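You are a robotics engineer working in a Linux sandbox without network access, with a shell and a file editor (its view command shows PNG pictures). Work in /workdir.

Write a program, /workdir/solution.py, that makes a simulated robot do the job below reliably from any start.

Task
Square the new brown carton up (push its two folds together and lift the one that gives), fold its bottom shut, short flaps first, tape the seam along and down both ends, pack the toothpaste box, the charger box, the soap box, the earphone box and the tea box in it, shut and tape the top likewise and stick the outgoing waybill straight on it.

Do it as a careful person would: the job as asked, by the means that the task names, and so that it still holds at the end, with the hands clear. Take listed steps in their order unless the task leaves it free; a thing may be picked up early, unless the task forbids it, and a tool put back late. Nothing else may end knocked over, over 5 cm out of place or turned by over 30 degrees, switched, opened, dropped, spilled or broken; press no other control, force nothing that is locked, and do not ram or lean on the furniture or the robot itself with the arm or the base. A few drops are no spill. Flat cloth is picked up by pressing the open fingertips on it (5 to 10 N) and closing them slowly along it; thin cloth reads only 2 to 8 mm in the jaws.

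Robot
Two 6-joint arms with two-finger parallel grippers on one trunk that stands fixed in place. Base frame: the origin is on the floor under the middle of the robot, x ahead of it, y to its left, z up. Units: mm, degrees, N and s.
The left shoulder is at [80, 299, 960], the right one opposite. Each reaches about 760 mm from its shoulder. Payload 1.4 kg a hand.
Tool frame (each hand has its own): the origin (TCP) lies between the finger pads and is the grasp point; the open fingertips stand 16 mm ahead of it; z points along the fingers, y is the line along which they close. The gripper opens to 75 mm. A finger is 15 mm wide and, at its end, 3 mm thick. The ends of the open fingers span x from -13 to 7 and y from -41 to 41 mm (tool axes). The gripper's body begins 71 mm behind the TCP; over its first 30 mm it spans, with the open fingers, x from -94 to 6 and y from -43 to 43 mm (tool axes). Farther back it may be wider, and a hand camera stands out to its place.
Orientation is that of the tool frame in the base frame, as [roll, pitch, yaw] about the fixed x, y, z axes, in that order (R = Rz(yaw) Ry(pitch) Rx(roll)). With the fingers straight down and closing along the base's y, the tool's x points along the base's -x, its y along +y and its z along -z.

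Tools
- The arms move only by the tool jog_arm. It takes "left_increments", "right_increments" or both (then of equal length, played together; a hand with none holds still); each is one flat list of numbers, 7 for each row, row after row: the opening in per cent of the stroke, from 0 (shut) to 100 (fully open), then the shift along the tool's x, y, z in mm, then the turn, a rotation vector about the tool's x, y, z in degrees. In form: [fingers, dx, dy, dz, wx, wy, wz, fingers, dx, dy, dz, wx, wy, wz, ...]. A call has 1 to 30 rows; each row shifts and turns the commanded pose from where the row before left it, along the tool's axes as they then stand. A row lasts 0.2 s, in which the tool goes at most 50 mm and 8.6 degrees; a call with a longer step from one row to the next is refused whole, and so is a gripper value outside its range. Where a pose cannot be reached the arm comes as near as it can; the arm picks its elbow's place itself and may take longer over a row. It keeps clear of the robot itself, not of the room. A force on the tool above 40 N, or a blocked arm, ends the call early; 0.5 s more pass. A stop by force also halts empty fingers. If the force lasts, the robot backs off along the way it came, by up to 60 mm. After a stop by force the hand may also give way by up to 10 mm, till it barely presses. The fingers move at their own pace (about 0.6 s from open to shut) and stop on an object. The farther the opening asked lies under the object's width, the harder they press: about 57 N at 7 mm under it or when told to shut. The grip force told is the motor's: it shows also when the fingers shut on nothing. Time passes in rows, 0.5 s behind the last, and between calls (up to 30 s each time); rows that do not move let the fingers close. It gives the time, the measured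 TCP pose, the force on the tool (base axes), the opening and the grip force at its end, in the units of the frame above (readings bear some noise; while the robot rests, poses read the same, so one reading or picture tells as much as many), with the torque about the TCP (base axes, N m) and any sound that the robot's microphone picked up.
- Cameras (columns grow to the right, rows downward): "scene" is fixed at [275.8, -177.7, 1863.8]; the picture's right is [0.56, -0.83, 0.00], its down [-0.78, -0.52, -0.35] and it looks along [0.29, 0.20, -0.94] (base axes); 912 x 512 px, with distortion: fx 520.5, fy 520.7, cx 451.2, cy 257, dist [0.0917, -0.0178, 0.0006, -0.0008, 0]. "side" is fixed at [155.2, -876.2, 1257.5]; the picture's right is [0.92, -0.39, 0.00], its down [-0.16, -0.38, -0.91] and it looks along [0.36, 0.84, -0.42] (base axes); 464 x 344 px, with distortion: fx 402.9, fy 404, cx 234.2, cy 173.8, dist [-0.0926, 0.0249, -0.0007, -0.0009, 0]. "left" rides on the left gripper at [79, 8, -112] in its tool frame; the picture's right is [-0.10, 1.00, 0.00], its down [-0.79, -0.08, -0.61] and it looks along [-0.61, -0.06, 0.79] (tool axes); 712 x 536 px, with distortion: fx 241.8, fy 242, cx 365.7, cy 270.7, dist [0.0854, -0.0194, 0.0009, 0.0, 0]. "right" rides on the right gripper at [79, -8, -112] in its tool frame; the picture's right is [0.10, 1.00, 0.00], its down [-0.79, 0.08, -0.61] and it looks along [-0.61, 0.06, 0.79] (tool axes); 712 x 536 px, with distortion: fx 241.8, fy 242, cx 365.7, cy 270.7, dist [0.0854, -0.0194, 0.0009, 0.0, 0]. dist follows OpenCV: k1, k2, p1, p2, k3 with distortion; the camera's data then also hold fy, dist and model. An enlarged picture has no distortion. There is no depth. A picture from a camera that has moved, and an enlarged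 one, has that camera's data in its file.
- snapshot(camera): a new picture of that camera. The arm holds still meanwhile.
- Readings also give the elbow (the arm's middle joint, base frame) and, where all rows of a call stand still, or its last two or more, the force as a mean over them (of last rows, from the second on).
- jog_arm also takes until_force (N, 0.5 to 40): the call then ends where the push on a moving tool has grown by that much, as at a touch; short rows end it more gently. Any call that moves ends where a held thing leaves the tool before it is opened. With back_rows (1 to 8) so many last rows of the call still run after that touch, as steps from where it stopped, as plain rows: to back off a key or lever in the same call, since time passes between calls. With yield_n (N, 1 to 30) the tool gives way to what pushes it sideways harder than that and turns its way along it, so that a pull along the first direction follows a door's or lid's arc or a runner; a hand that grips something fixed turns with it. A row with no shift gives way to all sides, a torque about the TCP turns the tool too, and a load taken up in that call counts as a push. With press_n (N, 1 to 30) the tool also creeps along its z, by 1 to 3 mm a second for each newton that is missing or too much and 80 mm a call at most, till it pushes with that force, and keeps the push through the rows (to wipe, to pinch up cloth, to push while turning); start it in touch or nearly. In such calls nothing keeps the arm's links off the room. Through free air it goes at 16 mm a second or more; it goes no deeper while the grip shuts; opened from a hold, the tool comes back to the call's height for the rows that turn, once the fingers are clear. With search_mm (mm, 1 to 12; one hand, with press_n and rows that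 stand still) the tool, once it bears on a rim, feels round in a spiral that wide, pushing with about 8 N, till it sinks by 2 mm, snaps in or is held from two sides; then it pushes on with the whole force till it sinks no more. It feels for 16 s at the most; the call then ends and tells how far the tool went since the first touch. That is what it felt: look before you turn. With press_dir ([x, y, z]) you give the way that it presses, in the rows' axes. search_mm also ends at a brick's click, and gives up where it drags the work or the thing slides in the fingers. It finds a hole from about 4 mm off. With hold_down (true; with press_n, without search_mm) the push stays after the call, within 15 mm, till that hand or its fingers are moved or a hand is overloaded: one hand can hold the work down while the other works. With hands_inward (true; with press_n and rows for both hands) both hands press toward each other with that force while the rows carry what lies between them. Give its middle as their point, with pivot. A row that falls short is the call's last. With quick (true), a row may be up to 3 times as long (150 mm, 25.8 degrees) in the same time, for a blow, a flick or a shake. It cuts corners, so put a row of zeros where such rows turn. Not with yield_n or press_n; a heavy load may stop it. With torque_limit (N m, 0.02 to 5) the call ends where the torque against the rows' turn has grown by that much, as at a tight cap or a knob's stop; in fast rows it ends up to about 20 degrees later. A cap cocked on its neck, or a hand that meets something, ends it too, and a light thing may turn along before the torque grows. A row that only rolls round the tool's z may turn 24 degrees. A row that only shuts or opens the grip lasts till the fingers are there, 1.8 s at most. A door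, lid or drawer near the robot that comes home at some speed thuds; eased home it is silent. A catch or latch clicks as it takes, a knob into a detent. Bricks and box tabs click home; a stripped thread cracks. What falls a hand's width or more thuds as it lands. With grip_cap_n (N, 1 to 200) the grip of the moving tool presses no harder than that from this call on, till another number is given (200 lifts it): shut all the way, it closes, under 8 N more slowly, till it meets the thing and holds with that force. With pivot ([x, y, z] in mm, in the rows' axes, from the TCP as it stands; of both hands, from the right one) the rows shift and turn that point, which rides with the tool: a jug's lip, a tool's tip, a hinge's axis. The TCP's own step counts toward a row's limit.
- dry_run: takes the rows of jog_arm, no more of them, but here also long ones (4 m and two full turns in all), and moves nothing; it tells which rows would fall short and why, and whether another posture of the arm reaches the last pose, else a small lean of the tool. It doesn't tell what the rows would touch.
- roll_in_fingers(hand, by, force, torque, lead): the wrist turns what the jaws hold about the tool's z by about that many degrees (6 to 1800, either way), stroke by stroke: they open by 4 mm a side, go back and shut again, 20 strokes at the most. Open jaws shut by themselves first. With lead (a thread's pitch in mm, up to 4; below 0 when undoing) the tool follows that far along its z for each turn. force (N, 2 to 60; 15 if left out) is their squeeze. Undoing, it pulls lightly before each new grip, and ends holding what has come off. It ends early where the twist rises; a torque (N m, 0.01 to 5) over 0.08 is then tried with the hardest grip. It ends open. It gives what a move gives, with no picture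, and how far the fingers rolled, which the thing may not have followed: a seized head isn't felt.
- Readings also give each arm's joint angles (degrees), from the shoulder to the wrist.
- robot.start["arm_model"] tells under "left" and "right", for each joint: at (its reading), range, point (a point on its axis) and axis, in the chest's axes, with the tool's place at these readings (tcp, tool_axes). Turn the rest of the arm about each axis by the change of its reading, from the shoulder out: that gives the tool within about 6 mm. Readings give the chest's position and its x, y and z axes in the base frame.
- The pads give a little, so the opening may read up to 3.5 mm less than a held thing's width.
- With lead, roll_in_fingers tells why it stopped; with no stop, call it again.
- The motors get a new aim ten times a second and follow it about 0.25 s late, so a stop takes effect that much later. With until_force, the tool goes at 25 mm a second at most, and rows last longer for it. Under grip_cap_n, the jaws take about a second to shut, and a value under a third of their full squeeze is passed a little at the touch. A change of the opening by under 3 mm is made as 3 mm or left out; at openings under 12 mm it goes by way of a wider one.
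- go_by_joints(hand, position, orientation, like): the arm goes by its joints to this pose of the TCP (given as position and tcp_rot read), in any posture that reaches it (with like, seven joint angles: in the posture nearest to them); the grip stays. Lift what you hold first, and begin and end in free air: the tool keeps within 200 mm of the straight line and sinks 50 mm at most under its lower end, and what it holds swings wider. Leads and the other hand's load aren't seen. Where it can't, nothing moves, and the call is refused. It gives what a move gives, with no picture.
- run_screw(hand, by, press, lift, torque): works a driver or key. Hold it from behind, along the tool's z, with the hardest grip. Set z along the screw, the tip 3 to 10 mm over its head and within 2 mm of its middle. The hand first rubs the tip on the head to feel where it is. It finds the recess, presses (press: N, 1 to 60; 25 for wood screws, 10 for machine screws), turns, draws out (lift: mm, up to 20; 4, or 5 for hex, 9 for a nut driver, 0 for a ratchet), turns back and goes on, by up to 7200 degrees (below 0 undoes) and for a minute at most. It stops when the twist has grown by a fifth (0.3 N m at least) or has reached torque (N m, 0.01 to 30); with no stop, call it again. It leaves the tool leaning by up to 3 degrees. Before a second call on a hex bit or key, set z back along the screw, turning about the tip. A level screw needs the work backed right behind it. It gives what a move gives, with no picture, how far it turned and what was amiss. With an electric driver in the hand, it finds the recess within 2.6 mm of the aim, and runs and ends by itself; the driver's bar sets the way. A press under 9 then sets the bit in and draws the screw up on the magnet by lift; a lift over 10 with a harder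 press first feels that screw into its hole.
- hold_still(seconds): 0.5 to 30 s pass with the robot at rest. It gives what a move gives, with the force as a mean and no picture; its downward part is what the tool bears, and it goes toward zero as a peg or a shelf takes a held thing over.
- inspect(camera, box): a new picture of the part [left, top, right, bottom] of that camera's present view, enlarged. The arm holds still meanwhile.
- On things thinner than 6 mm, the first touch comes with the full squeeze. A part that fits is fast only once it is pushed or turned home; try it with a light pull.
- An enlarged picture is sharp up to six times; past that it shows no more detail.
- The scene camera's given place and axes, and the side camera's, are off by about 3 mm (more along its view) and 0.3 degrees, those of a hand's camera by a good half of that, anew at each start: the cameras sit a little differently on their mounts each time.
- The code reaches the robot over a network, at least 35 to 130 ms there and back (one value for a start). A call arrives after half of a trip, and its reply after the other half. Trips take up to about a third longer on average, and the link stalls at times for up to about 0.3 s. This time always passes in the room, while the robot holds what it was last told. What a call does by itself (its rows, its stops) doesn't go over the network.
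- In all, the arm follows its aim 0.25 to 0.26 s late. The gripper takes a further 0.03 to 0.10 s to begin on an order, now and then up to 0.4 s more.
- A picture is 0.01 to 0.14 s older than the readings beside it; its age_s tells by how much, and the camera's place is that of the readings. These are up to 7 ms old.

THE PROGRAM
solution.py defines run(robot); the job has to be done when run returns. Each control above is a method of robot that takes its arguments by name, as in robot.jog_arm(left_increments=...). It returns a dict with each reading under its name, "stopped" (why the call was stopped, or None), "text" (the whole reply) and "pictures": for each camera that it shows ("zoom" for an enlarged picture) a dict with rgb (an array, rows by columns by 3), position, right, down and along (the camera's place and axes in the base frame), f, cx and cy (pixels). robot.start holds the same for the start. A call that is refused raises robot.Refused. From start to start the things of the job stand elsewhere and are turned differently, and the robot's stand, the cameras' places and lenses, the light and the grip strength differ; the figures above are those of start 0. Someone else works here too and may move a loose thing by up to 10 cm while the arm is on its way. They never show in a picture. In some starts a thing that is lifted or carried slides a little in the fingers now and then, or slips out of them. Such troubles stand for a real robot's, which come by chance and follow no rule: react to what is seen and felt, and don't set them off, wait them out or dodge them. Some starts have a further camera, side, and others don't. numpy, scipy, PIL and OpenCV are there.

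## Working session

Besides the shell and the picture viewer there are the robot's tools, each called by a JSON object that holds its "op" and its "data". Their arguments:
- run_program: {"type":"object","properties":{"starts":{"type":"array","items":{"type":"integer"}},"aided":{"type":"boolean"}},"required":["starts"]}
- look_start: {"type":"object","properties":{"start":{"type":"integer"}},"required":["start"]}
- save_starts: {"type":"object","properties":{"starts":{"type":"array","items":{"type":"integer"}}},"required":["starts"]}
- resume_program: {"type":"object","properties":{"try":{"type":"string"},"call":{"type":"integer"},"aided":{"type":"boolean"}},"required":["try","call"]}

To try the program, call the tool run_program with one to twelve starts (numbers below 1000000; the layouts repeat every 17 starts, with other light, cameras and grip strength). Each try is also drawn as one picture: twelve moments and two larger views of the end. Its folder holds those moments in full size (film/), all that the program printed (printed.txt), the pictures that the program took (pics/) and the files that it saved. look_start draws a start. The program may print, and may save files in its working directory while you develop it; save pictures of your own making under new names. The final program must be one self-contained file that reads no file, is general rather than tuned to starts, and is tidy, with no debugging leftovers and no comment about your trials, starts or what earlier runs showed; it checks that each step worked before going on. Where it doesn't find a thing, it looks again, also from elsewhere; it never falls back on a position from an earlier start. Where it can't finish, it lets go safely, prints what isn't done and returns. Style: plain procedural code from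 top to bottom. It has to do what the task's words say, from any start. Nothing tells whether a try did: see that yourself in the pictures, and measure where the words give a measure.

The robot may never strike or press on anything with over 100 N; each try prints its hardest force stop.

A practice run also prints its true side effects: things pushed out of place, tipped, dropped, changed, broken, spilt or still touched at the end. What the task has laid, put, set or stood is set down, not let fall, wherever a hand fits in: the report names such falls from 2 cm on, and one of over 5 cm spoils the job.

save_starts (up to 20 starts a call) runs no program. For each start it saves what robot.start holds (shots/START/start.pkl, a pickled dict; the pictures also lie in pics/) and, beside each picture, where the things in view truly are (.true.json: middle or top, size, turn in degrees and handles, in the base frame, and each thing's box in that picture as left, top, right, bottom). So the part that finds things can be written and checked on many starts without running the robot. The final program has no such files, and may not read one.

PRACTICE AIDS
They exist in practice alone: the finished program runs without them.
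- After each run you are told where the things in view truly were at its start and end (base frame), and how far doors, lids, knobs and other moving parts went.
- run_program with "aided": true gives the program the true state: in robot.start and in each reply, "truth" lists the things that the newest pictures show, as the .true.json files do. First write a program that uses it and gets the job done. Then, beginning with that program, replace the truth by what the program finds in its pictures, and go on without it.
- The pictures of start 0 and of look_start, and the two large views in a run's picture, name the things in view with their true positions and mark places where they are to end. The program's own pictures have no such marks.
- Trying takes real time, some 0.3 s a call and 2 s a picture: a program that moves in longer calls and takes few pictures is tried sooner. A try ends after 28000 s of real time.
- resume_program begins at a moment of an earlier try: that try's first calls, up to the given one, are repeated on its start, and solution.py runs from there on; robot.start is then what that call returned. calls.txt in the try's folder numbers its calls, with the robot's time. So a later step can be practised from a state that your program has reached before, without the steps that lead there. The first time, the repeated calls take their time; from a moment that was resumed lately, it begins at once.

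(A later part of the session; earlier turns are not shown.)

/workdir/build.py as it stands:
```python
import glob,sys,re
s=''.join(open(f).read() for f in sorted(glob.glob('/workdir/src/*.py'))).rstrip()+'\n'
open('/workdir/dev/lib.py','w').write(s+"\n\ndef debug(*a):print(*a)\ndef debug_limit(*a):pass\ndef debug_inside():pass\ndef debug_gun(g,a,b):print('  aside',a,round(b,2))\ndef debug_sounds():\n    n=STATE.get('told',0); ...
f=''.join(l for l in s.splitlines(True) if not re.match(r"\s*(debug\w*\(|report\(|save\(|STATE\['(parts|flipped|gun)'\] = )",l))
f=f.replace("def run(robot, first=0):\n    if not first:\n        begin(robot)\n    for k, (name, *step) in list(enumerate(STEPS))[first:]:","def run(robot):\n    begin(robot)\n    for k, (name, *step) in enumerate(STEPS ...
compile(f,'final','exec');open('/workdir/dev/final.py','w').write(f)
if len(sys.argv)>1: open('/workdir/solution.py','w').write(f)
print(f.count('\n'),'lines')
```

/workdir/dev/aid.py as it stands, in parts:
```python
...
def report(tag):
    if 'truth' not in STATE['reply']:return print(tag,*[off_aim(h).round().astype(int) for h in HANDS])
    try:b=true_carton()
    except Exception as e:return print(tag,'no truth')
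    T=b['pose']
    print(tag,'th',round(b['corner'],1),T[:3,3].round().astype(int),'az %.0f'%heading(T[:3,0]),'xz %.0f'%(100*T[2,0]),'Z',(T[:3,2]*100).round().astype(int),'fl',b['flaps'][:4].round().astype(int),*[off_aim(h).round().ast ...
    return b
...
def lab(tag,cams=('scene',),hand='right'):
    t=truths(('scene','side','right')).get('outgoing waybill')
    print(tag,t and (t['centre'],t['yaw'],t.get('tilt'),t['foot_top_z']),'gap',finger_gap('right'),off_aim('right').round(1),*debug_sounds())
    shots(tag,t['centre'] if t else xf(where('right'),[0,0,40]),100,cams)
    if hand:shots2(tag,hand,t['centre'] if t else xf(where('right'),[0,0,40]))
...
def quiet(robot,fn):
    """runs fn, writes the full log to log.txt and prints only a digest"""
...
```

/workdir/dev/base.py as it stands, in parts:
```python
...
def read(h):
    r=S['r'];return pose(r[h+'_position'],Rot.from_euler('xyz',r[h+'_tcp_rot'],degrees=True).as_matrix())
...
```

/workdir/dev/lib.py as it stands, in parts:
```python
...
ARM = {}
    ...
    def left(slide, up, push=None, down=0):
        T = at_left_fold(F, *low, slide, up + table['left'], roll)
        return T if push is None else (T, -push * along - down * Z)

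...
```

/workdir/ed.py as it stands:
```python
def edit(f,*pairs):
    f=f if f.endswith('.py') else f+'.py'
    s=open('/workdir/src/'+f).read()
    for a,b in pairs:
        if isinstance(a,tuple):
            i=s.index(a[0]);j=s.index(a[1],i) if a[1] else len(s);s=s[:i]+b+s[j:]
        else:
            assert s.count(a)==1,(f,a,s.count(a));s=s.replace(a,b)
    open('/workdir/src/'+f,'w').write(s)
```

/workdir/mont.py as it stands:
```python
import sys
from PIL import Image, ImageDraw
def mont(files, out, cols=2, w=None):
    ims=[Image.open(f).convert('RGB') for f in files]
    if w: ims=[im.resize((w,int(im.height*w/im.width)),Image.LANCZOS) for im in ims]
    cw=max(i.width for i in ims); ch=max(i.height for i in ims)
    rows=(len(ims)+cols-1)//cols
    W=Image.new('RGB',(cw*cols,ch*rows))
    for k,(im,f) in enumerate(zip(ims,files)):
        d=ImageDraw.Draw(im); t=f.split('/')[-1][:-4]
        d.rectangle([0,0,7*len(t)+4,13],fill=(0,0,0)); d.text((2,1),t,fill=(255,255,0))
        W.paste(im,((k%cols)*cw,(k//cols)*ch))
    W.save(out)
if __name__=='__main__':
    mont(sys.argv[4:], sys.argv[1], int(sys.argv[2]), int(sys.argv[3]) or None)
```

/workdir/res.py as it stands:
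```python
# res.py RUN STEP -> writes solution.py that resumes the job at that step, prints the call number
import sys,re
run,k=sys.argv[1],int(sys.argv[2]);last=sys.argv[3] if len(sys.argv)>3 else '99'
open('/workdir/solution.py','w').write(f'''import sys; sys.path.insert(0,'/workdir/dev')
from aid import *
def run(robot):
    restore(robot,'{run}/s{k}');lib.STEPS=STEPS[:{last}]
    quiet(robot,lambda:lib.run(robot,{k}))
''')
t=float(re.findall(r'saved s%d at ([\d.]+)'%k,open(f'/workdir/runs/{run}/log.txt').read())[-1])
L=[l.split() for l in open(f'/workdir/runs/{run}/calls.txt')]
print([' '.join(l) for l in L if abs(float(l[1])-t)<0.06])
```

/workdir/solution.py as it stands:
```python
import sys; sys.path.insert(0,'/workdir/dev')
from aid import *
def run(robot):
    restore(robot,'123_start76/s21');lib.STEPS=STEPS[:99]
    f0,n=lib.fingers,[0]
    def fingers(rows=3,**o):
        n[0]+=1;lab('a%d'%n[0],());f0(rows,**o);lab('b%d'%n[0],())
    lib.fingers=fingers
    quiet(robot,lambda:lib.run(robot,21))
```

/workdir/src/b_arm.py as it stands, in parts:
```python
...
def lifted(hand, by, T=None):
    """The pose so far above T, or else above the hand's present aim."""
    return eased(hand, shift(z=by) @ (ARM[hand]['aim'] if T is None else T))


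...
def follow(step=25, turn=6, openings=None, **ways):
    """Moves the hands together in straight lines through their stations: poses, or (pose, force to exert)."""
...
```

{"op": "resume_program", "data": {"try": "123_start76", "call": 1211, "aided": true}}

```text
start 76: the program ran to its end; ended at 1571 s after 126 calls; force stops 0; side effects: none; picture: runs/124_start76/film.png
truly, at the start (base frame, mm): new brown carton middle [366.0, 127.0, 752.0], turned -100.0 degrees; toothpaste box middle [290.0, 407.0, 767.0], turned 110.0 degrees; new brown carton inside top [322.0, 135.0, 829.0], turned -100.0 degrees; charger box middle [393.0, 397.0, 767.0], turned -82.0 degrees; soap box middle [471.0, 513.0, 765.0], turned 105.0 degrees; earphone box middle [586.0, 466.0, 764.0], turned 48.0 degrees; tea box middle [513.0, 292.0, 770.0], turned 4.0 degrees; outgoing waybill middle [274.0, -367.0, 825.0], turned -85.0 degrees; new brown carton back bottom flap middle [252.0, -5.0, 761.0], turned to 0.0 degrees (shut 90.0, open 0.0); new brown carton back wall middle [339.0, -20.0, 761.0], turned to 178.0 degrees (shut 90.0, open 0.0); new brown carton right bottom flap middle [249.0, -40.0, 754.0], turned to -0.0 degrees (shut 90.0, open 0.0); new brown carton right wall middle [333.0, -55.0, 754.0], turned to 2.0 degrees (shut 90.0, open 0.0); new brown carton front bottom flap middle [278.0, 143.0, 752.0], turned to -0.0 degrees (shut 90.0, open 0.0); new brown carton back top flap middle [426.0, -36.0, 761.0], turned to 0.0 degrees (shut 90.0, open 0.0); new brown carton left bottom flap middle [288.0, 177.0, 758.0], turned to 0.0 degrees (shut 90.0, open 0.0); new brown carton right top flap middle [416.0, -70.0, 754.0], turned to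 -0.0 degrees (shut 90.0, open 0.0)
truly, at the end (base frame, mm): new brown carton middle [459.0, -50.0, 802.0], turned -131.0 degrees; toothpaste box middle [418.0, -30.0, 774.0], turned -131.0 degrees; new brown carton inside top [401.0, 1.0, 758.0], turned -131.0 degrees; charger box middle [389.0, 35.0, 773.0], turned 50.0 degrees; soap box middle [338.0, -25.0, 772.0], turned -130.0 degrees; earphone box middle [342.0, -16.0, 802.0], turned -129.0 degrees; tea box middle [420.0, -24.0, 811.0], turned -132.0 degrees; outgoing waybill middle [430.0, -26.0, 855.0], turned -43.0 degrees; label feeder middle [310.0, -363.0, 787.0], turned -85.0 degrees; new brown carton right wall middle [327.0, -83.0, 802.0], turned to 89.4 degrees (shut 90.0, open 0.0); new brown carton right top flap middle [352.0, -55.0, 849.0], turned to 90.0 degrees (shut 90.0, open 0.0); door lever middle [39.0, 622.0, 1021.0], turned to -0.0 degrees (shut 0.0, open 40.0); blue tape gun middle [440.0, -215.0, 779.0], turned -1.0 degrees; new brown carton back wall middle [342.0, 51.0, 802.0], turned to 90.6 degrees (shut 90.0, open 0.0); new brown carton back top flap middle [371.0, 26.0, 853.0], turned to 89.6 degrees (shut 90.0, open 0.0); new brown carton left top flap middle [449.0, 56.0, 849.0], turned to 90.0 degrees (shut 90.0, open 0.0)
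truly, parts that move: new brown carton back bottom flap turns from 90 (shut) to 0 (open) degrees: 0 at the start, -11.6 to 90.4 on the way, 90 at the end; new brown carton back wall turns from 90 (shut) to 0 (open) degrees: 178 at the start, 45 to 178 on the way, 90.6 at the end; new brown carton right bottom flap turns from 90 (shut) to 0 (open) degrees: -0 at the start, -0.3 to 146.2 on the way, 89.7 at the end; new brown carton right wall turns from 90 (shut) to 0 (open) degrees: 2 at the start, 2 to 135 on the way, 89.4 at the end; new brown carton front bottom flap turns from 90 (shut) to 0 (open) degrees: -0 at the start, -0.4 to 90.5 on the way, 90 at the end; new brown carton back top flap turns from 90 (shut) to 0 (open) degrees: 0 at the start, -9.3 to 90.3 on the way, 89.6 at the end; new brown carton left bottom flap turns from 90 (shut) to 0 (open) degrees: 0 at the start, 0 to 150.9 on the way, 89.7 at the end; new brown carton right top flap turns from 90 (shut) to 0 (open) degrees: -0 at the start, -1.5 to 96.1 on the way, 90 at the end
STEP 22 rub the waybill down | cuts 0 retries 0 | Done.
```

```bash
cd /workdir && cut -c1-150 runs/124_start76/log.txt; python mont.py view/m.png 2 600 runs/124_start76/[ab]1_hand.png
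```

```text
STEP 21 lay the waybill on
  near feeder 0.61 [-0.  3.] 0
pinch the label 2 (45, 1, 65, 0)
  label [ 1.3  2.6 -0.1 -0.4] 0.94 0.92
a1 ([274.0, -367.0, 825.0], -85.0, 0, [824.0, 826.0]) gap 33.5 [1.4 0.4 1.3]
b1 ([282.0, -366.0, 839.0], -85.0, 0, [825.0, 854.0]) gap 0.0 [ 6.5  3.4 23.4]
  outline 160 1.0
  label [2.5 4.3 2.1 1.2] 0.86 0.89
  label [-3.3  2.3  1.   0.4] 0.86 0.89
  label [0.2 0.9 1.4 0.2] 0.86 0.89
press on the label 44 62
  found [414.  31.] 52.4 90.3 [90. 90. 90. 90. 90. 90. 90. 90.] 1.0
rest th 90.6 [421  35 801] az 52 xz -0 Z [  0   0 100] fl [90 90 90 90] [-2  2  3] [0 0 2] give 4 6
  label [ 0.1 -1.9 -0.1 -1.2] 1.0 0.97
saved s22 at 1485.3
STEP 22 rub the waybill down
  label [ 0.1 -1.9 -0.1 -1.2] 1.0 0.97
hold the carton 35 11
press on the label 44 62
stroke th 90.6 [414  24 802] az 51 xz 1 Z [ -1   0 100] fl [90 90 90 90] [-2 -2 -4] [3 3 0] give 22 83
stroke th 90.6 [411  19 802] az 51 xz -0 Z [ -1   0 100] fl [90 90 90 90] [-4 -1 -3] [3 3 0] give 22 82
stroke th 90.6 [408  13 802] az 50 xz -0 Z [  0   0 100] fl [90 90 90 90] [-2  0 -3] [ 3  2 -1] give 24 82
stroke th 90.6 [404   7 802] az 49 xz 0 Z [ -1   0 100] fl [90 90 90 90] [-1  1 -4] [ 4  1 -1] give 25 82
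stroke th 90.6 [402   3 802] az 49 xz 1 Z [ -1   0 100] fl [90 90 90 90] [ 5  5 -3] [3 1 0] give 30 82
stroke th 90.6 [402   3 802] az 49 xz -0 Z [ -1   1 100] fl [90 90 90 90] [-4 -1 -3] [2 2 0] give 23 82
stroke th 90.6 [401   3 802] az 49 xz 0 Z [  0   0 100] fl [90 90 90 90] [ 0  4 -4] [2 1 0] give 24 81
stroke th 90.6 [401   3 802] az 49 xz 1 Z [  0  -1 100] fl [90 90 90 90] [14 21 -4] [2 1 0] give 42 81
stroke th 90.6 [401   2 802] az 49 xz 0 Z [ -1   0 100] fl [90 90 90 90] [ 3  5 -3] [2 0 0] give 28 81
stroke th 90.6 [401   2 802] az 49 xz 0 Z [ -1   0 100] fl [90 90 90 90] [ 5  4 -4] [2 0 0] give 30 81
stroke th 90.6 [401   2 802] az 49 xz 0 Z [ -1   0 100] fl [90 90 90 90] [13 18 -4] [ 3 -1 -1] give 43 81
stroke th 90.6 [401   2 802] az 49 xz 0 Z [ -1   0 100] fl [90 90 90 90] [ 3  5 -3] [ 2  0 -1] give 30 81
stroke th 90.6 [401   1 801] az 49 xz 1 Z [  0   0 100] fl [90 90 90 90] [ 1  5 -3] [ 2 -1 -1] give 26 80
stroke th 90.6 [401   1 801] az 49 xz 1 Z [ -1   0 100] fl [90 90 90 90] [-3  1 -4] [ 2 -1  0] give 21 81
stroke th 90.6 [401   0 802] az 49 xz 0 Z [  0   0 100] fl [90 90 90 90] [-3  4 -3] [ 2 -2  0] give 22 80
  found [394.  -3.] 48.9 90.5 [90. 90. 90. 90. 90. 90. 90. 90.] 1.0
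rest th 90.6 [400   1 801] az 49 xz -0 Z [  0   1 100] fl [90 90 90 90] [-1  2  4] [-5 -6 -1] give 6 7
  label [-0.  -1.6 -0.1 -1.8] 1.0 0.98
saved s23 at 1571.0
Done.
```

View /workdir/view/m.png

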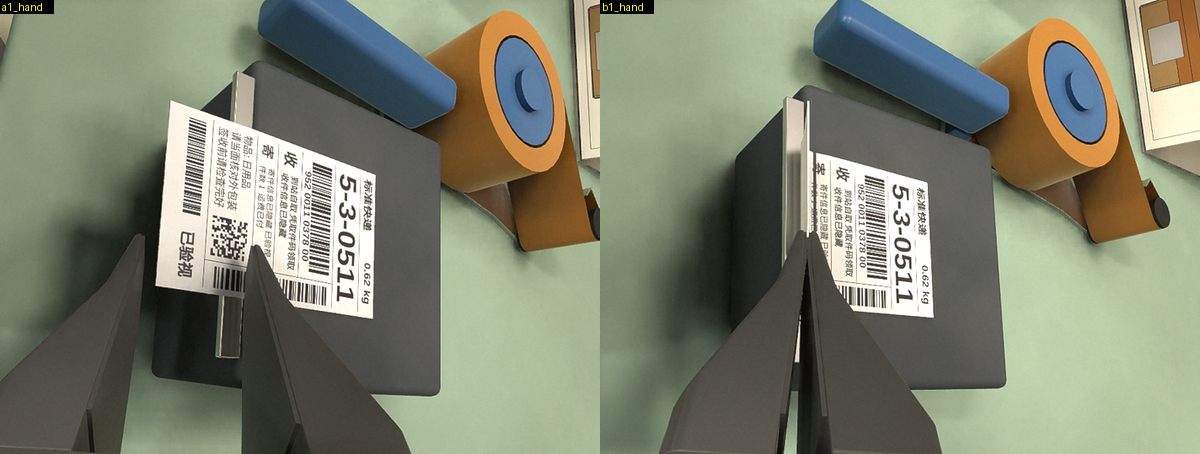

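```bash
cd /workdir && python - <<'E'
from ed import edit
edit('l_label',
("+ 30 - cost","+ 36 - cost"),
("""    for y in aside[1] + np.array([0, -12, 12, -23, 23]):
        for x in aside[0] + np.array([43, 13, -17]):
            follow(10, left=[ARM['left']['aim'], lifted('left', 10), left(x, y, 10), left(x, y, 0), left(x, y, 0, -6 * Z),
                             left(x - 31, y, 0, -4 * along - 5.5 * Z)], right=[(holding, -12 * Z)] * 5 + [(holding, 4 * along - 12 * Z)])
            report('stroke')
""","""
    def press(x, y):
        x, y = aside[:2] + [x, y]
        return [ARM['left']['aim'], lifted('left', 10), left(x, y, 10), left(x, y, 0), left(x, y, 0, -6 * Z)]

    for x in (-8, -24, -40):
        follow(10, left=press(x, 0))
        report('dab')
    for y in (0, -12, 12, -23, 23):
        for x in (-43, -1):
            follow(10, left=press(x, y) + [left(aside[0] + x + 44, aside[1] + y, 0, 4 * along - 6 * Z)])
            report('stroke')
"""))
E
python build.py; python res.py 123_start76 21
```

```text
2429 lines
['1211 1396.5 s jog_arm']
```

{"op": "resume_program", "data": {"try": "123_start76", "call": 1211, "aided": true}}

```text
start 76: the program ran to its end; ended at 1557 s after 105 calls; force stops 0; side effects: none; picture: runs/125_start76/film.png
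truly, at the start (base frame, mm): new brown carton middle [366.0, 127.0, 752.0], turned -100.0 degrees; toothpaste box middle [290.0, 407.0, 767.0], turned 110.0 degrees; new brown carton inside top [322.0, 135.0, 829.0], turned -100.0 degrees; charger box middle [393.0, 397.0, 767.0], turned -82.0 degrees; soap box middle [471.0, 513.0, 765.0], turned 105.0 degrees; earphone box middle [586.0, 466.0, 764.0], turned 48.0 degrees; tea box middle [513.0, 292.0, 770.0], turned 4.0 degrees; outgoing waybill middle [274.0, -367.0, 825.0], turned -85.0 degrees; new brown carton back bottom flap middle [252.0, -5.0, 761.0], turned to 0.0 degrees (shut 90.0, open 0.0); new brown carton back wall middle [339.0, -20.0, 761.0], turned to 178.0 degrees (shut 90.0, open 0.0); new brown carton right bottom flap middle [249.0, -40.0, 754.0], turned to -0.0 degrees (shut 90.0, open 0.0); new brown carton right wall middle [333.0, -55.0, 754.0], turned to 2.0 degrees (shut 90.0, open 0.0); new brown carton front bottom flap middle [278.0, 143.0, 752.0], turned to -0.0 degrees (shut 90.0, open 0.0); new brown carton back top flap middle [426.0, -36.0, 761.0], turned to 0.0 degrees (shut 90.0, open 0.0); new brown carton left bottom flap middle [288.0, 177.0, 758.0], turned to 0.0 degrees (shut 90.0, open 0.0); new brown carton right top flap middle [416.0, -70.0, 754.0], turned to -0.0 degrees (shut 90.0, open 0.0)
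truly, at the end (base frame, mm): new brown carton middle [483.0, -9.0, 802.0], turned -127.0 degrees; outgoing waybill middle [454.0, 10.0, 855.0], turned -37.0 degrees; label feeder middle [310.0, -363.0, 787.0], turned -85.0 degrees; new brown carton back wall middle [360.0, 83.0, 802.0], turned to 90.6 degrees (shut 90.0, open 0.0); new brown carton back top flap middle [391.0, 60.0, 853.0], turned to 89.6 degrees (shut 90.0, open 0.0); door lever middle [39.0, 622.0, 1021.0], turned to -0.0 degrees (shut 0.0, open 40.0); new brown carton right wall middle [354.0, -52.0, 802.0], turned to 89.4 degrees (shut 90.0, open 0.0); blue tape gun middle [440.0, -215.0, 779.0], turned -1.0 degrees; new brown carton right top flap middle [377.0, -21.0, 849.0], turned to 90.0 degrees (shut 90.0, open 0.0); new brown carton left top flap middle [467.0, 96.0, 849.0], turned to 90.0 degrees (shut 90.0, open 0.0); new brown carton left wall middle [489.0, 126.0, 802.0], turned to 89.4 degrees (shut 90.0, open 0.0); folded orange t-shirt middle [398.0, -583.0, 781.0], turned -89.0 degrees; new brown carton front top flap middle [453.0, 14.0, 853.0], turned to 90.3 degrees (shut 90.0, open 0.0); folded orange t-shirt middle [391.0, -578.0, 760.0], turned -91.0 degrees
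truly, parts that move: new brown carton back bottom flap turns from 90 (shut) to 0 (open) degrees: 0 at the start, 0 to 0 on the way, 0 at the end; new brown carton back wall turns from 90 (shut) to 0 (open) degrees: 178 at the start, 90.6 to 178 on the way, 90.6 at the end; new brown carton right bottom flap turns from 90 (shut) to 0 (open) degrees: -0 at the start, -0 to -0 on the way, -0 at the end; new brown carton right wall turns from 90 (shut) to 0 (open) degrees: 2 at the start, 2 to 89.4 on the way, 89.4 at the end; new brown carton front bottom flap turns from 90 (shut) to 0 (open) degrees: -0 at the start, -0 to 90 on the way, 90 at the end; new brown carton back top flap turns from 90 (shut) to 0 (open) degrees: 0 at the start, 0 to 90.2 on the way, 89.6 at the end; new brown carton left bottom flap turns from 90 (shut) to 0 (open) degrees: 0 at the start, 0 to 0 on the way, 0 at the end; new brown carton right top flap turns from 90 (shut) to 0 (open) degrees: -0 at the start, -0 to 90 on the way, 90 at the end
STEP 22 rub the waybill down | cuts 0 retries 0 | Done.
```

```bash
cd /workdir && cut -c1-150 runs/125_start76/log.txt
```

```text
STEP 21 lay the waybill on
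  near feeder 0.61 [-0.  3.] 0
pinch the label 8 (45, 1, 65, 0)
  label [ 0.8  2.   0.1 -0.4] 0.91 0.93
  outline 160 1.0
  label [0.4 4.6 0.1 0.5] 0.97 0.93
  label [-0.8  4.   0.1  0.4] 0.97 0.93
  label [0.1 1.6 1.1 0.3] 0.96 0.92
press on the label 44 62
  found [414.  32.] 52.1 90.2 [90. 90. 90. 90. 90. 90. 90. 90.] 1.0
rest th 90.6 [421  36 801] az 53 xz 0 Z [  0   0 100] fl [90 90 90 90] [2 0 4] [ 0 -4  3] give 8 6
  label [ 0.7 -3.2 -0.1  0.8] 1.0 0.98
saved s22 at 1478.3
STEP 22 rub the waybill down
  label [ 0.7 -3.1 -0.1  0.7] 1.0 0.98
hold the carton 35 11
press on the label 44 62
dab th 90.6 [421  36 801] az 53 xz -0 Z [  0   0 100] fl [90 90 90 90] [ 1  3 -5] [ 0  1 -1] give 31 102
dab th 90.6 [421  36 801] az 53 xz -0 Z [  0   0 100] fl [90 90 90 90] [ 1  4 -5] [ 0  1 -1] give 31 102
dab th 90.6 [421  36 801] az 53 xz -0 Z [  0   0 100] fl [90 90 90 90] [ 1  3 -5] [ 0  1 -1] give 31 102
stroke th 90.6 [421  36 801] az 53 xz -0 Z [  0   0 100] fl [90 90 90 90] [ 4  7 -5] [ 0  1 -1] give 33 101
stroke th 90.6 [421  36 801] az 53 xz -0 Z [  0   0 100] fl [90 90 90 90] [ 4  6 -6] [ 0  1 -1] give 34 101
stroke th 90.6 [421  36 801] az 53 xz -0 Z [  0   0 100] fl [90 90 90 90] [ 1  4 -5] [ 0  1 -1] give 37 101
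stroke th 90.6 [421  36 801] az 53 xz -0 Z [  0   0 100] fl [90 90 90 90] [ 4  5 -5] [ 0  1 -1] give 36 101
stroke th 90.6 [421  36 801] az 53 xz 0 Z [  0   0 100] fl [90 90 90 90] [ 1  5 -5] [ 0  1 -1] give 35 101
stroke th 90.6 [421  37 801] az 53 xz 0 Z [  0   0 100] fl [90 90 90 90] [ 2  6 -6] [ 0  1 -1] give 34 101
stroke th 90.6 [422  37 801] az 53 xz 0 Z [  0   0 100] fl [90 90 90 90] [ 4  7 -5] [ 0  1 -1] give 36 101
stroke th 90.6 [422  37 801] az 53 xz 0 Z [  0   0 100] fl [90 90 90 90] [ 6  7 -5] [ 0  1 -1] give 36 101
stroke th 90.6 [422  37 801] az 53 xz -0 Z [  0   0 100] fl [90 90 90 90] [ 1  6 -5] [ 0  1 -1] give 33 101
stroke th 90.6 [422  37 801] az 53 xz -0 Z [  0   0 100] fl [90 90 90 90] [ 2  6 -5] [ 0  1 -1] give 33 101
  found [415.  33.] 52.6 90.4 [90. 90. 90. 90. 90. 90. 90. 90.] 1.0
rest th 90.6 [422  37 801] az 53 xz -0 Z [  0   0 100] fl [90 90 90 90] [-1  1  3] [-1 -4  3] give 5 2
  label [ 0.5 -3.4 -0.1  0.4] 1.0 0.98
saved s23 at 1556.5
Done.
```

```bash
cd /workdir && cat > rl.py <<'E'
# rl.py RUN STEP: resume with true label reports at each settle
import sys,os
os.system('python res.py %s %s'%(sys.argv[1],sys.argv[2]))
s=open('solution.py').read()
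s=s.replace("    quiet(","""    f0,n=lib.settle,[0]
    def settle(*h,**o):
        f0(*h,**o);n[0]+=1;lab('a%d'%n[0],('scene',),None)
    lib.settle=settle
    quiet(""")
open('solution.py','w').write(s)
E
python rl.py 123_start77 21
```

```text
['1413 1770.5 s jog_arm']
```

{"op": "resume_program", "data": {"try": "123_start77", "call": 1413, "aided": true}}

```text
start 77: the program ran to its end; ended at 1940 s after 147 calls; force stops 0; side effects: none; picture: runs/126_start77/film.png
truly, at the start (base frame, mm): new brown carton middle [302.0, 110.0, 752.0], turned -77.0 degrees; toothpaste box middle [207.0, 385.0, 767.0], turned 70.0 degrees; new brown carton inside top [259.0, 100.0, 828.0], turned -77.0 degrees; charger box middle [523.0, 171.0, 767.0], turned -101.0 degrees; soap box middle [308.0, 459.0, 765.0], turned -104.0 degrees; earphone box middle [311.0, 332.0, 764.0], turned 179.0 degrees; tea box middle [420.0, 348.0, 770.0], turned 105.0 degrees; outgoing waybill middle [217.0, -445.0, 825.0], turned -86.0 degrees; new brown carton back wall middle [335.0, -36.0, 761.0], turned to 178.0 degrees (shut 90.0, open 0.0); new brown carton back bottom flap middle [249.0, -56.0, 761.0], turned to 0.0 degrees (shut 90.0, open 0.0); new brown carton front bottom flap middle [216.0, 90.0, 752.0], turned to 0.0 degrees (shut 90.0, open 0.0); new brown carton right wall middle [343.0, -71.0, 754.0], turned to 2.0 degrees (shut 90.0, open 0.0); new brown carton right bottom flap middle [260.0, -89.0, 754.0], turned to -0.0 degrees (shut 90.0, open 0.0); new brown carton left wall middle [295.0, 144.0, 758.0], turned to 2.0 degrees (shut 90.0, open 0.0); new brown carton left bottom flap middle [212.0, 126.0, 758.0], turned to 0.0 degrees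 (shut 90.0, open 0.0); new brown carton back top flap middle [422.0, -17.0, 761.0], turned to 0.0 degrees (shut 90.0, open 0.0)
truly, at the end (base frame, mm): new brown carton middle [479.0, -6.0, 802.0], turned -129.0 degrees; toothpaste box middle [430.0, 0.0, 774.0], turned -129.0 degrees; new brown carton inside top [420.0, 43.0, 758.0], turned -129.0 degrees; charger box middle [403.0, 75.0, 773.0], turned 59.0 degrees; soap box middle [352.0, 8.0, 772.0], turned 51.0 degrees; earphone box middle [355.0, 17.0, 801.0], turned -126.0 degrees; tea box middle [430.0, 8.0, 811.0], turned -130.0 degrees; outgoing waybill middle [449.0, 17.0, 855.0], turned -38.0 degrees; label feeder middle [253.0, -442.0, 787.0], turned -86.0 degrees; blue tape gun middle [343.0, -263.0, 779.0], turned 0.0 degrees; new brown carton back wall middle [358.0, 88.0, 802.0], turned to 92.1 degrees (shut 90.0, open 0.0); new brown carton back top flap middle [387.0, 63.0, 853.0], turned to 89.6 degrees (shut 90.0, open 0.0); door lever middle [-11.0, 572.0, 1021.0], turned to -0.0 degrees (shut 0.0, open 40.0); new brown carton right wall middle [347.0, -46.0, 802.0], turned to 87.9 degrees (shut 90.0, open 0.0); new brown carton right top flap middle [371.0, -15.0, 849.0], turned to 90.0 degrees (shut 90.0, open 0.0); new brown carton left top flap middle [466.0, 97.0, 849.0], turned to 90.3 degrees (shut 90.0, open 0.0)
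truly, parts that move: new brown carton back wall turns from 90 (shut) to 0 (open) degrees: 178 at the start, 45 to 178 on the way, 92.1 at the end; new brown carton back bottom flap turns from 90 (shut) to 0 (open) degrees: 0 at the start, -12.2 to 90.4 on the way, 90 at the end; new brown carton front bottom flap turns from 90 (shut) to 0 (open) degrees: 0 at the start, -0.4 to 90.4 on the way, 90 at the end; new brown carton right wall turns from 90 (shut) to 0 (open) degrees: 2 at the start, 2 to 135 on the way, 87.9 at the end; new brown carton right bottom flap turns from 90 (shut) to 0 (open) degrees: -0 at the start, -0.4 to 148 on the way, 89.7 at the end; new brown carton left wall turns from 90 (shut) to 0 (open) degrees: 2 at the start, 2 to 107.8 on the way, 87.9 at the end; new brown carton left bottom flap turns from 90 (shut) to 0 (open) degrees: 0 at the start, -0.5 to 150.2 on the way, 89.7 at the end; new brown carton back top flap turns from 90 (shut) to 0 (open) degrees: 0 at the start, -1.4 to 90.4 on the way, 89.6 at the end
STEP 22 rub the waybill down | cuts 0 retries 0 | Done.
```

```bash
cd /workdir && grep -v '^stroke\|^dab' runs/126_start77/log.txt | cut -c1-150; ls runs/126_start77/*.png
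```

```text
STEP 21 lay the waybill on
  near feeder 0.56 [2. 2.] 0
pinch the label 48 (45, 1, 65, -10)
a1 ([217.0, -445.0, 825.0], -86.0, 0, [824.0, 826.0]) gap 33.8 [-0.2  0.9  0.5]
  label [ 2.9  0.1 -2.8  0.5] 0.89 0.91
a2 ([217.0, -445.0, 825.0], -86.0, 0, [824.0, 826.0]) gap 33.8 [-1.  -0.1 -1. ]
a3 ([217.0, -445.0, 825.0], -86.0, 0, [824.0, 826.0]) gap 33.8 [-0.9  0.5 -0.9]
  outline 160 1.0
a4 ([445.0, 34.0, 904.0], -27.0, 43, [872.0, 936.0]) gap 0.0 [-1.2 -0.4  0.4]
  label [-9.2  9.8 -0.2 10.9] 0.91 0.92
a5 ([454.0, 27.0, 903.0], -36.0, 43, [871.0, 934.0]) gap 0.0 [-0.3 -0.   0.5]
  label [-0.1  3.   0.4  3.1] 0.95 0.91
a6 ([454.0, 25.0, 902.0], -38.0, 43, [870.0, 934.0]) gap 0.0 [-0.6  0.3  0.3]
  label [-1.7  0.9 -0.2  1.6] 0.98 0.93
press on the label 44 62
a7 ([458.0, 25.0, 881.0], -38.0, 34, [855.0, 907.0]) gap 0.0 [-0.3 -0.9 -1.9]
a8 ([453.0, 22.0, 874.0], -38.0, 23, [855.0, 893.0]) gap 0.0 [ 0.  -0.5 -0.8]
a9 ([451.0, 20.0, 868.0], -39.0, 12, [855.0, 882.0]) gap 0.0 [0.2 0.4 0. ]
a10 ([451.0, 19.0, 865.0], -39.0, 2, [855.0, 875.0]) gap 0.0 [1.7 0.9 5.4]
a11 ([450.0, 19.0, 864.0], -38.0, 3, [855.0, 874.0]) gap 0.0 [1.7 0.2 5.2]
  found [409.  35.] 50.3 92.2 [90. 90. 90. 90. 90. 90. 90. 90.] 0.99
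rest th 92.0 [418  40 801] az 50 xz -0 Z [  0   0 100] fl [90 90 90 90] [ 1 -5  4] [3 0 6] give 10 5
  label [ 1.6  0.8 -0.1  1.8] 1.0 0.98
saved s22 at 1856.2
STEP 22 rub the waybill down
  label [ 1.6  0.8 -0.1  1.7] 1.0 0.98
hold the carton 35 11
press on the label 44 62
a12 ([449.0, 17.0, 856.0], -38.0, 0, [855.0, 857.0]) gap 0.0 [ 0.3 -0.2  0.9]
  found [409.  36.] 50.4 92.1 [90. 90. 90. 90. 90. 90. 90. 90.] 0.98
rest th 92.1 [418  41 801] az 50 xz -0 Z [  0   0 100] fl [90 90 90 90] [ 2 -4  5] [-2  0  1] give 10 4
  label [ 0.9  0.1 -0.2  1.8] 1.0 0.98
saved s23 at 1939.5
Done.
runs/126_start77/a10_scene.png
runs/126_start77/a11_scene.png
runs/126_start77/a12_scene.png
runs/126_start77/a1_scene.png
runs/126_start77/a2_scene.png
runs/126_start77/a3_scene.png
runs/126_start77/a4_scene.png
runs/126_start77/a5_scene.png
runs/126_start77/a6_scene.png
runs/126_start77/a7_scene.png
runs/126_start77/a8_scene.png
runs/126_start77/a9_scene.png
runs/126_start77/film.png
```

```bash
cd /workdir && sed -i 's/    for attempt in range(3):\n        settle/X/' src/l_label.py && python - <<'E'
from ed import edit
edit('l_label',("    for attempt in range(3):\n        settle('right')","    for attempt in range(5):\n        settle('right')"))
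E
cat build.py; python build.py x; grep -n "debug\|report\|save(" solution.py | head; python -m pyflakes solution.py 2>/dev/null | head
```

```text
import glob,sys,re
s=''.join(open(f).read() for f in sorted(glob.glob('/workdir/src/*.py'))).rstrip()+'\n'
open('/workdir/dev/lib.py','w').write(s+"\n\ndef debug(*a):print(*a)\ndef debug_limit(*a):pass\ndef debug_inside():pass\ndef debug_gun(g,a,b):print('  aside',a,round(b,2))\ndef debug_sounds():\n    n=STATE.get('told',0);STATE['told']=len(STATE['heard']);return [h[6:] for h in STATE['heard'][n:]]\n")
f=''.join(l for l in s.splitlines(True) if not re.match(r"\s*(debug\w*\(|report\(|save\(|STATE\['(parts|flipped|gun)'\] = )",l))
f=f.replace("def run(robot, first=0):\n    if not first:\n        begin(robot)\n    for k, (name, *step) in list(enumerate(STEPS))[first:]:","def run(robot):\n    begin(robot)\n    for k, (name, *step) in enumerate(STEPS):")
compile(f,'final','exec');open('/workdir/dev/final.py','w').write(f)
if len(sys.argv)>1: open('/workdir/solution.py','w').write(f)
print(f.count('\n'),'lines')
2429 lines
```

{"op": "run_program", "data": {"starts": [78,79,80,81]}}

```text
start 78: the program ran to its end; ended at 2093 s after 1229 calls; force stops 0; side effects: none; picture: runs/127_start78/film.png
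truly, at the start (base frame, mm): new brown carton middle [478.0, 118.0, 752.0], turned -89.0 degrees; toothpaste box middle [331.0, 329.0, 767.0], turned -89.0 degrees; new brown carton inside top [433.0, 118.0, 828.0], turned -89.0 degrees; charger box middle [673.0, 205.0, 767.0], turned 64.0 degrees; soap box middle [715.0, 365.0, 765.0], turned 126.0 degrees; earphone box middle [451.0, 366.0, 764.0], turned -98.0 degrees; tea box middle [541.0, 412.0, 770.0], turned -83.0 degrees; outgoing waybill middle [457.0, -440.0, 825.0], turned -91.0 degrees; new brown carton back bottom flap middle [391.0, -33.0, 761.0], turned to 0.0 degrees (shut 90.0, open 0.0); new brown carton right bottom flap middle [395.0, -68.0, 754.0], turned to -0.0 degrees (shut 90.0, open 0.0); new brown carton front bottom flap middle [389.0, 117.0, 752.0], turned to 0.0 degrees (shut 90.0, open 0.0); new brown carton left bottom flap middle [392.0, 152.0, 758.0], turned to 0.0 degrees (shut 90.0, open 0.0); new brown carton back wall middle [480.0, -31.0, 761.0], turned to 178.0 degrees (shut 90.0, open 0.0); new brown carton right wall middle [480.0, -67.0, 754.0], turned to 2.0 degrees (shut 90.0, open 0.0); door lever middle [139.0, 572.0, 1021.0], turned to -0.0 degrees (shut 0.0, open 40.0); new brown carton left wall middle [477.0, 154.0, 758.0], turned to 2.0 degrees (shut 90.0, open 0.0)
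truly, at the end (base frame, mm): new brown carton middle [484.0, -7.0, 802.0], turned -124.0 degrees; toothpaste box middle [433.0, -4.0, 774.0], turned -123.0 degrees; new brown carton inside top [420.0, 36.0, 758.0], turned -124.0 degrees; charger box middle [406.0, 75.0, 773.0], turned 58.0 degrees; soap box middle [360.0, 2.0, 772.0], turned -124.0 degrees; earphone box middle [362.0, 5.0, 801.0], turned 57.0 degrees; tea box middle [430.0, -2.0, 811.0], turned -123.0 degrees; outgoing waybill middle [451.0, 12.0, 855.0], turned -33.0 degrees; door lever middle [139.0, 572.0, 1021.0], turned to -0.0 degrees (shut 0.0, open 40.0); new brown carton back wall middle [355.0, 78.0, 802.0], turned to 90.5 degrees (shut 90.0, open 0.0); new brown carton back top flap middle [387.0, 56.0, 853.0], turned to 89.7 degrees (shut 90.0, open 0.0); new brown carton right wall middle [357.0, -58.0, 802.0], turned to 89.5 degrees (shut 90.0, open 0.0); new brown carton right top flap middle [378.0, -26.0, 849.0], turned to 90.0 degrees (shut 90.0, open 0.0); new brown carton left top flap middle [461.0, 96.0, 849.0], turned to 90.0 degrees (shut 90.0, open 0.0); blue tape gun middle [470.0, -269.0, 779.0], turned 8.0 degrees; new brown carton left wall middle [482.0, 128.0, 802.0], turned to 89.5 degrees (shut 90.0, open 0.0)
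truly, parts that move: new brown carton back bottom flap turns from 90 (shut) to 0 (open) degrees: 0 at the start, -9.9 to 90.4 on the way, 90 at the end; new brown carton right bottom flap turns from 90 (shut) to 0 (open) degrees: -0 at the start, -0 to 147.2 on the way, 89.7 at the end; new brown carton front bottom flap turns from 90 (shut) to 0 (open) degrees: 0 at the start, -0.2 to 90.4 on the way, 90 at the end; new brown carton left bottom flap turns from 90 (shut) to 0 (open) degrees: 0 at the start, 0 to 150.6 on the way, 89.7 at the end; new brown carton back wall turns from 90 (shut) to 0 (open) degrees: 178 at the start, 45 to 178 on the way, 90.5 at the end; new brown carton right wall turns from 90 (shut) to 0 (open) degrees: 2 at the start, 2 to 135 on the way, 89.5 at the end; door lever turns from 0 (shut) to 40 (open) degrees: -0 at the start, -0 to -0 on the way, -0 at the end; new brown carton left wall turns from 90 (shut) to 0 (open) degrees: 2 at the start, 2 to 110.4 on the way, 89.5 at the end
Done.

start 79: the program ran to its end; ended at 1636 s after 980 calls; force stops 0; side effects: none; picture: runs/127_start79/film.png
truly, at the start (base frame, mm): new brown carton middle [408.0, 67.0, 752.0], turned -105.0 degrees; toothpaste box middle [276.0, 359.0, 767.0], turned 95.0 degrees; new brown carton inside top [365.0, 79.0, 828.0], turned -105.0 degrees; charger box middle [364.0, 342.0, 767.0], turned -57.0 degrees; soap box middle [567.0, 417.0, 765.0], turned -71.0 degrees; earphone box middle [491.0, 238.0, 764.0], turned 88.0 degrees; tea box middle [453.0, 465.0, 770.0], turned 150.0 degrees; outgoing waybill middle [359.0, -446.0, 825.0], turned -64.0 degrees; label feeder middle [391.0, -430.0, 787.0], turned -64.0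 degrees; new brown carton left bottom flap middle [336.0, 123.0, 758.0], turned to 0.0 degrees (shut 90.0, open 0.0); new brown carton front bottom flap middle [323.0, 90.0, 752.0], turned to 0.0 degrees (shut 90.0, open 0.0); new brown carton left wall middle [418.0, 101.0, 758.0], turned to 2.0 degrees (shut 90.0, open 0.0); blue tape gun middle [473.0, -258.0, 779.0], turned 1.0 degrees; new brown carton left top flap middle [500.0, 79.0, 758.0], turned to 0.0 degrees (shut 90.0, open 0.0); new brown carton right wall middle [360.0, -112.0, 754.0], turned to 2.0 degrees (shut 90.0, open 0.0); folded orange t-shirt middle [448.0, -633.0, 781.0], turned -89.0 degrees
truly, at the end (base frame, mm): new brown carton middle [488.0, -11.0, 802.0], turned -127.0 degrees; toothpaste box middle [440.0, -7.0, 774.0], turned 54.0 degrees; new brown carton inside top [427.0, 35.0, 758.0], turned -127.0 degrees; charger box middle [416.0, 68.0, 773.0], turned -125.0 degrees; soap box middle [364.0, -2.0, 772.0], turned 53.0 degrees; earphone box middle [364.0, 5.0, 801.0], turned 53.0 degrees; tea box middle [439.0, 2.0, 811.0], turned 52.0 degrees; outgoing waybill middle [456.0, 11.0, 855.0], turned -37.0 degrees; door lever middle [89.0, 572.0, 1021.0], turned to -0.0 degrees (shut 0.0, open 40.0); label feeder middle [391.0, -430.0, 787.0], turned -64.0 degrees; new brown carton back wall middle [364.0, 78.0, 802.0], turned to 91.6 degrees (shut 90.0, open 0.0); new brown carton back top flap middle [394.0, 55.0, 853.0], turned to 89.7 degrees (shut 90.0, open 0.0); new brown carton right wall middle [358.0, -56.0, 802.0], turned to 88.4 degrees (shut 90.0, open 0.0); new brown carton right top flap middle [381.0, -25.0, 849.0], turned to 90.0 degrees (shut 90.0, open 0.0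); new brown carton left top flap middle [471.0, 92.0, 848.0], turned to 91.1 degrees (shut 90.0, open 0.0); blue tape gun middle [472.0, -260.0, 779.0], turned 0.0 degrees
truly, parts that move: new brown carton left bottom flap turns from 90 (shut) to 0 (open) degrees: 0 at the start, 0 to 151.1 on the way, 89.7 at the end; new brown carton front bottom flap turns from 90 (shut) to 0 (open) degrees: 0 at the start, 0 to 90.4 on the way, 90 at the end; new brown carton left wall turns from 90 (shut) to 0 (open) degrees: 2 at the start, 2 to 105.3 on the way, 88.4 at the end; new brown carton left top flap turns from 90 (shut) to 0 (open) degrees: 0 at the start, 0 to 150.7 on the way, 91.1 at the end; new brown carton right wall turns from 90 (shut) to 0 (open) degrees: 2 at the start, 2 to 135 on the way, 88.4 at the end; door lever turns from 0 (shut) to 40 (open) degrees: -0 at the start, -0 to -0 on the way, -0 at the end; new brown carton right top flap turns from 90 (shut) to 0 (open) degrees: -0 at the start, -0 to 98 on the way, 90 at the end; new brown carton right bottom flap turns from 90 (shut) to 0 (open) degrees: -0 at the start, -0.5 to 146.3 on the way, 89.7 at the end
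Done.

start 80: the program ran to its end; ended at 1948 s after 1196 calls; force stops 0; side effects: none; picture: runs/127_start80/film.png
truly, at the start (base frame, mm): new brown carton middle [400.0, 10.0, 752.0], turned -90.0 degrees; toothpaste box middle [410.0, 199.0, 767.0], turned -15.0 degrees; new brown carton inside top [355.0, 10.0, 828.0], turned -90.0 degrees; charger box middle [437.0, 389.0, 767.0], turned -44.0 degrees; soap box middle [403.0, 290.0, 765.0], turned 5.0 degrees; earphone box middle [576.0, 178.0, 764.0], turned 97.0 degrees; tea box middle [312.0, 344.0, 770.0], turned -112.0 degrees; outgoing waybill middle [390.0, -505.0, 825.0], turned -90.0 degrees; new brown carton back bottom flap middle [311.0, -140.0, 761.0], turned to 0.0 degrees (shut 90.0, open 0.0); new brown carton left bottom flap middle [315.0, 45.0, 758.0], turned to 0.0 degrees (shut 90.0, open 0.0); new brown carton front bottom flap middle [311.0, 10.0, 752.0], turned to 0.0 degrees (shut 90.0, open 0.0); new brown carton left wall middle [400.0, 45.0, 758.0], turned to 2.0 degrees (shut 90.0, open 0.0); new brown carton right bottom flap middle [315.0, -175.0, 754.0], turned to -0.0 degrees (shut 90.0, open 0.0); new brown carton back wall middle [400.0, -140.0, 761.0], turned to 178.0 degrees (shut 90.0, open 0.0); new brown carton left top flap middle [485.0, 45.0, 758.0], turned to 0.0 degrees (shut 90.0, open 0.0); new brown carton right wall middle [400.0, -175.0, 754.0], turned to 2.0 degrees (shut 90.0, open 0.0)
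truly, at the end (base frame, mm): new brown carton middle [478.0, -8.0, 802.0], turned -126.0 degrees; toothpaste box middle [435.0, -1.0, 774.0], turned -125.0 degrees; new brown carton inside top [416.0, 36.0, 758.0], turned -126.0 degrees; charger box middle [398.0, 67.0, 773.0], turned 58.0 degrees; soap box middle [355.0, -6.0, 772.0], turned 56.0 degrees; earphone box middle [356.0, 6.0, 801.0], turned 55.0 degrees; tea box middle [429.0, -4.0, 811.0], turned -126.0 degrees; outgoing waybill middle [447.0, 14.0, 855.0], turned -35.0 degrees; door lever middle [89.0, 472.0, 1021.0], turned to -0.0 degrees (shut 0.0, open 40.0); new brown carton back wall middle [353.0, 81.0, 802.0], turned to 90.2 degrees (shut 90.0, open 0.0); new brown carton back top flap middle [384.0, 59.0, 853.0], turned to 89.7 degrees (shut 90.0, open 0.0); blue tape gun middle [434.0, -355.0, 779.0], turned 9.0 degrees; new brown carton right wall middle [351.0, -55.0, 802.0], turned to 89.8 degrees (shut 90.0, open 0.0); new brown carton right top flap middle [373.0, -24.0, 849.0], turned to 90.0 degrees (shut 90.0, open 0.0); new brown carton left top flap middle [458.0, 96.0, 848.0], turned to 91.2 degrees (shut 90.0, open 0.0); label feeder middle [426.0, -505.0, 787.0], turned -90.0 degrees
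truly, parts that move: new brown carton back bottom flap turns from 90 (shut) to 0 (open) degrees: 0 at the start, -9.8 to 90.4 on the way, 90 at the end; new brown carton left bottom flap turns from 90 (shut) to 0 (open) degrees: 0 at the start, 0 to 150.3 on the way, 89.7 at the end; new brown carton front bottom flap turns from 90 (shut) to 0 (open) degrees: 0 at the start, -0.3 to 90.4 on the way, 90 at the end; new brown carton left wall turns from 90 (shut) to 0 (open) degrees: 2 at the start, 2 to 106.2 on the way, 89.8 at the end; new brown carton right bottom flap turns from 90 (shut) to 0 (open) degrees: -0 at the start, -0 to 142.2 on the way, 89.7 at the end; new brown carton back wall turns from 90 (shut) to 0 (open) degrees: 178 at the start, 45 to 178 on the way, 90.2 at the end; new brown carton left top flap turns from 90 (shut) to 0 (open) degrees: 0 at the start, 0 to 150.4 on the way, 91.2 at the end; new brown carton right wall turns from 90 (shut) to 0 (open) degrees: 2 at the start, 2 to 135 on the way, 89.8 at the end
Done.

start 81: the program ran to its end; ended at 1766 s after 1079 calls; force stops 0; side effects: none; picture: runs/127_start81/film.png
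truly, at the start (base frame, mm): new brown carton middle [381.0, 122.0, 752.0], turned -77.0 degrees; toothpaste box middle [364.0, 427.0, 767.0], turned -64.0 degrees; new brown carton inside top [338.0, 112.0, 828.0], turned -77.0 degrees; charger box middle [571.0, 468.0, 767.0], turned -26.0 degrees; soap box middle [629.0, 335.0, 765.0], turned -42.0 degrees; earphone box middle [556.0, 224.0, 764.0], turned 77.0 degrees; tea box middle [671.0, 159.0, 770.0], turned -74.0 degrees; outgoing waybill middle [379.0, -427.0, 825.0], turned -78.0 degrees; new brown carton back bottom flap middle [329.0, -44.0, 761.0], turned to 0.0 degrees (shut 90.0, open 0.0); new brown carton left wall middle [373.0, 156.0, 758.0], turned to 2.0 degrees (shut 90.0, open 0.0); new brown carton left bottom flap middle [291.0, 137.0, 758.0], turned to 0.0 degrees (shut 90.0, open 0.0); new brown carton right bottom flap middle [341.0, -77.0, 754.0], turned to -0.0 degrees (shut 90.0, open 0.0); new brown carton front bottom flap middle [295.0, 102.0, 752.0], turned to 0.0 degrees (shut 90.0, open 0.0); new brown carton back wall middle [415.0, -24.0, 761.0], turned to 178.0 degrees (shut 90.0, open 0.0); new brown carton left top flap middle [456.0, 176.0, 758.0], turned to 0.0 degrees (shut 90.0, open 0.0); new brown carton right wall middle [423.0, -58.0, 754.0], turned to 2.0 degrees (shut 90.0, open 0.0)
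truly, at the end (base frame, mm): new brown carton middle [480.0, -16.0, 802.0], turned -129.0 degrees; toothpaste box middle [437.0, -3.0, 774.0], turned 52.0 degrees; new brown carton inside top [419.0, 32.0, 758.0], turned -129.0 degrees; charger box middle [408.0, 68.0, 773.0], turned 53.0 degrees; soap box middle [356.0, 0.0, 772.0], turned -129.0 degrees; earphone box middle [360.0, 10.0, 801.0], turned -128.0 degrees; tea box middle [431.0, -3.0, 811.0], turned 51.0 degrees; outgoing waybill middle [446.0, 6.0, 855.0], turned -38.0 degrees; door lever middle [139.0, 572.0, 1021.0], turned to -0.0 degrees (shut 0.0, open 40.0); label feeder middle [415.0, -419.0, 787.0], turned -78.0 degrees; new brown carton back wall middle [359.0, 79.0, 802.0], turned to 90.5 degrees (shut 90.0, open 0.0); new brown carton back top flap middle [389.0, 56.0, 853.0], turned to 89.7 degrees (shut 90.0, open 0.0); new brown carton right wall middle [349.0, -56.0, 802.0], turned to 89.5 degrees (shut 90.0, open 0.0); new brown carton right top flap middle [373.0, -26.0, 849.0], turned to 90.0 degrees (shut 90.0, open 0.0); new brown carton left top flap middle [465.0, 89.0, 849.0], turned to 90.0 degrees (shut 90.0, open 0.0); new brown carton left wall middle [489.0, 119.0, 802.0], turned to 89.5 degrees (shut 90.0, open 0.0)
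truly, parts that move: new brown carton back bottom flap turns from 90 (shut) to 0 (open) degrees: 0 at the start, -10.1 to 90.4 on the way, 90 at the end; new brown carton left wall turns from 90 (shut) to 0 (open) degrees: 2 at the start, 2 to 112.5 on the way, 89.5 at the end; new brown carton left bottom flap turns from 90 (shut) to 0 (open) degrees: 0 at the start, -0.3 to 150.3 on the way, 89.7 at the end; new brown carton right bottom flap turns from 90 (shut) to 0 (open) degrees: -0 at the start, -0 to 146.2 on the way, 89.7 at the end; new brown carton front bottom flap turns from 90 (shut) to 0 (open) degrees: 0 at the start, -0.1 to 90.4 on the way, 90 at the end; new brown carton back wall turns from 90 (shut) to 0 (open) degrees: 178 at the start, 45 to 178 on the way, 90.5 at the end; new brown carton left top flap turns from 90 (shut) to 0 (open) degrees: 0 at the start, -0.6 to 151 on the way, 90 at the end; new brown carton right wall turns from 90 (shut) to 0 (open) degrees: 2 at the start, 2 to 135 on the way, 89.5 at the end
Done.
```

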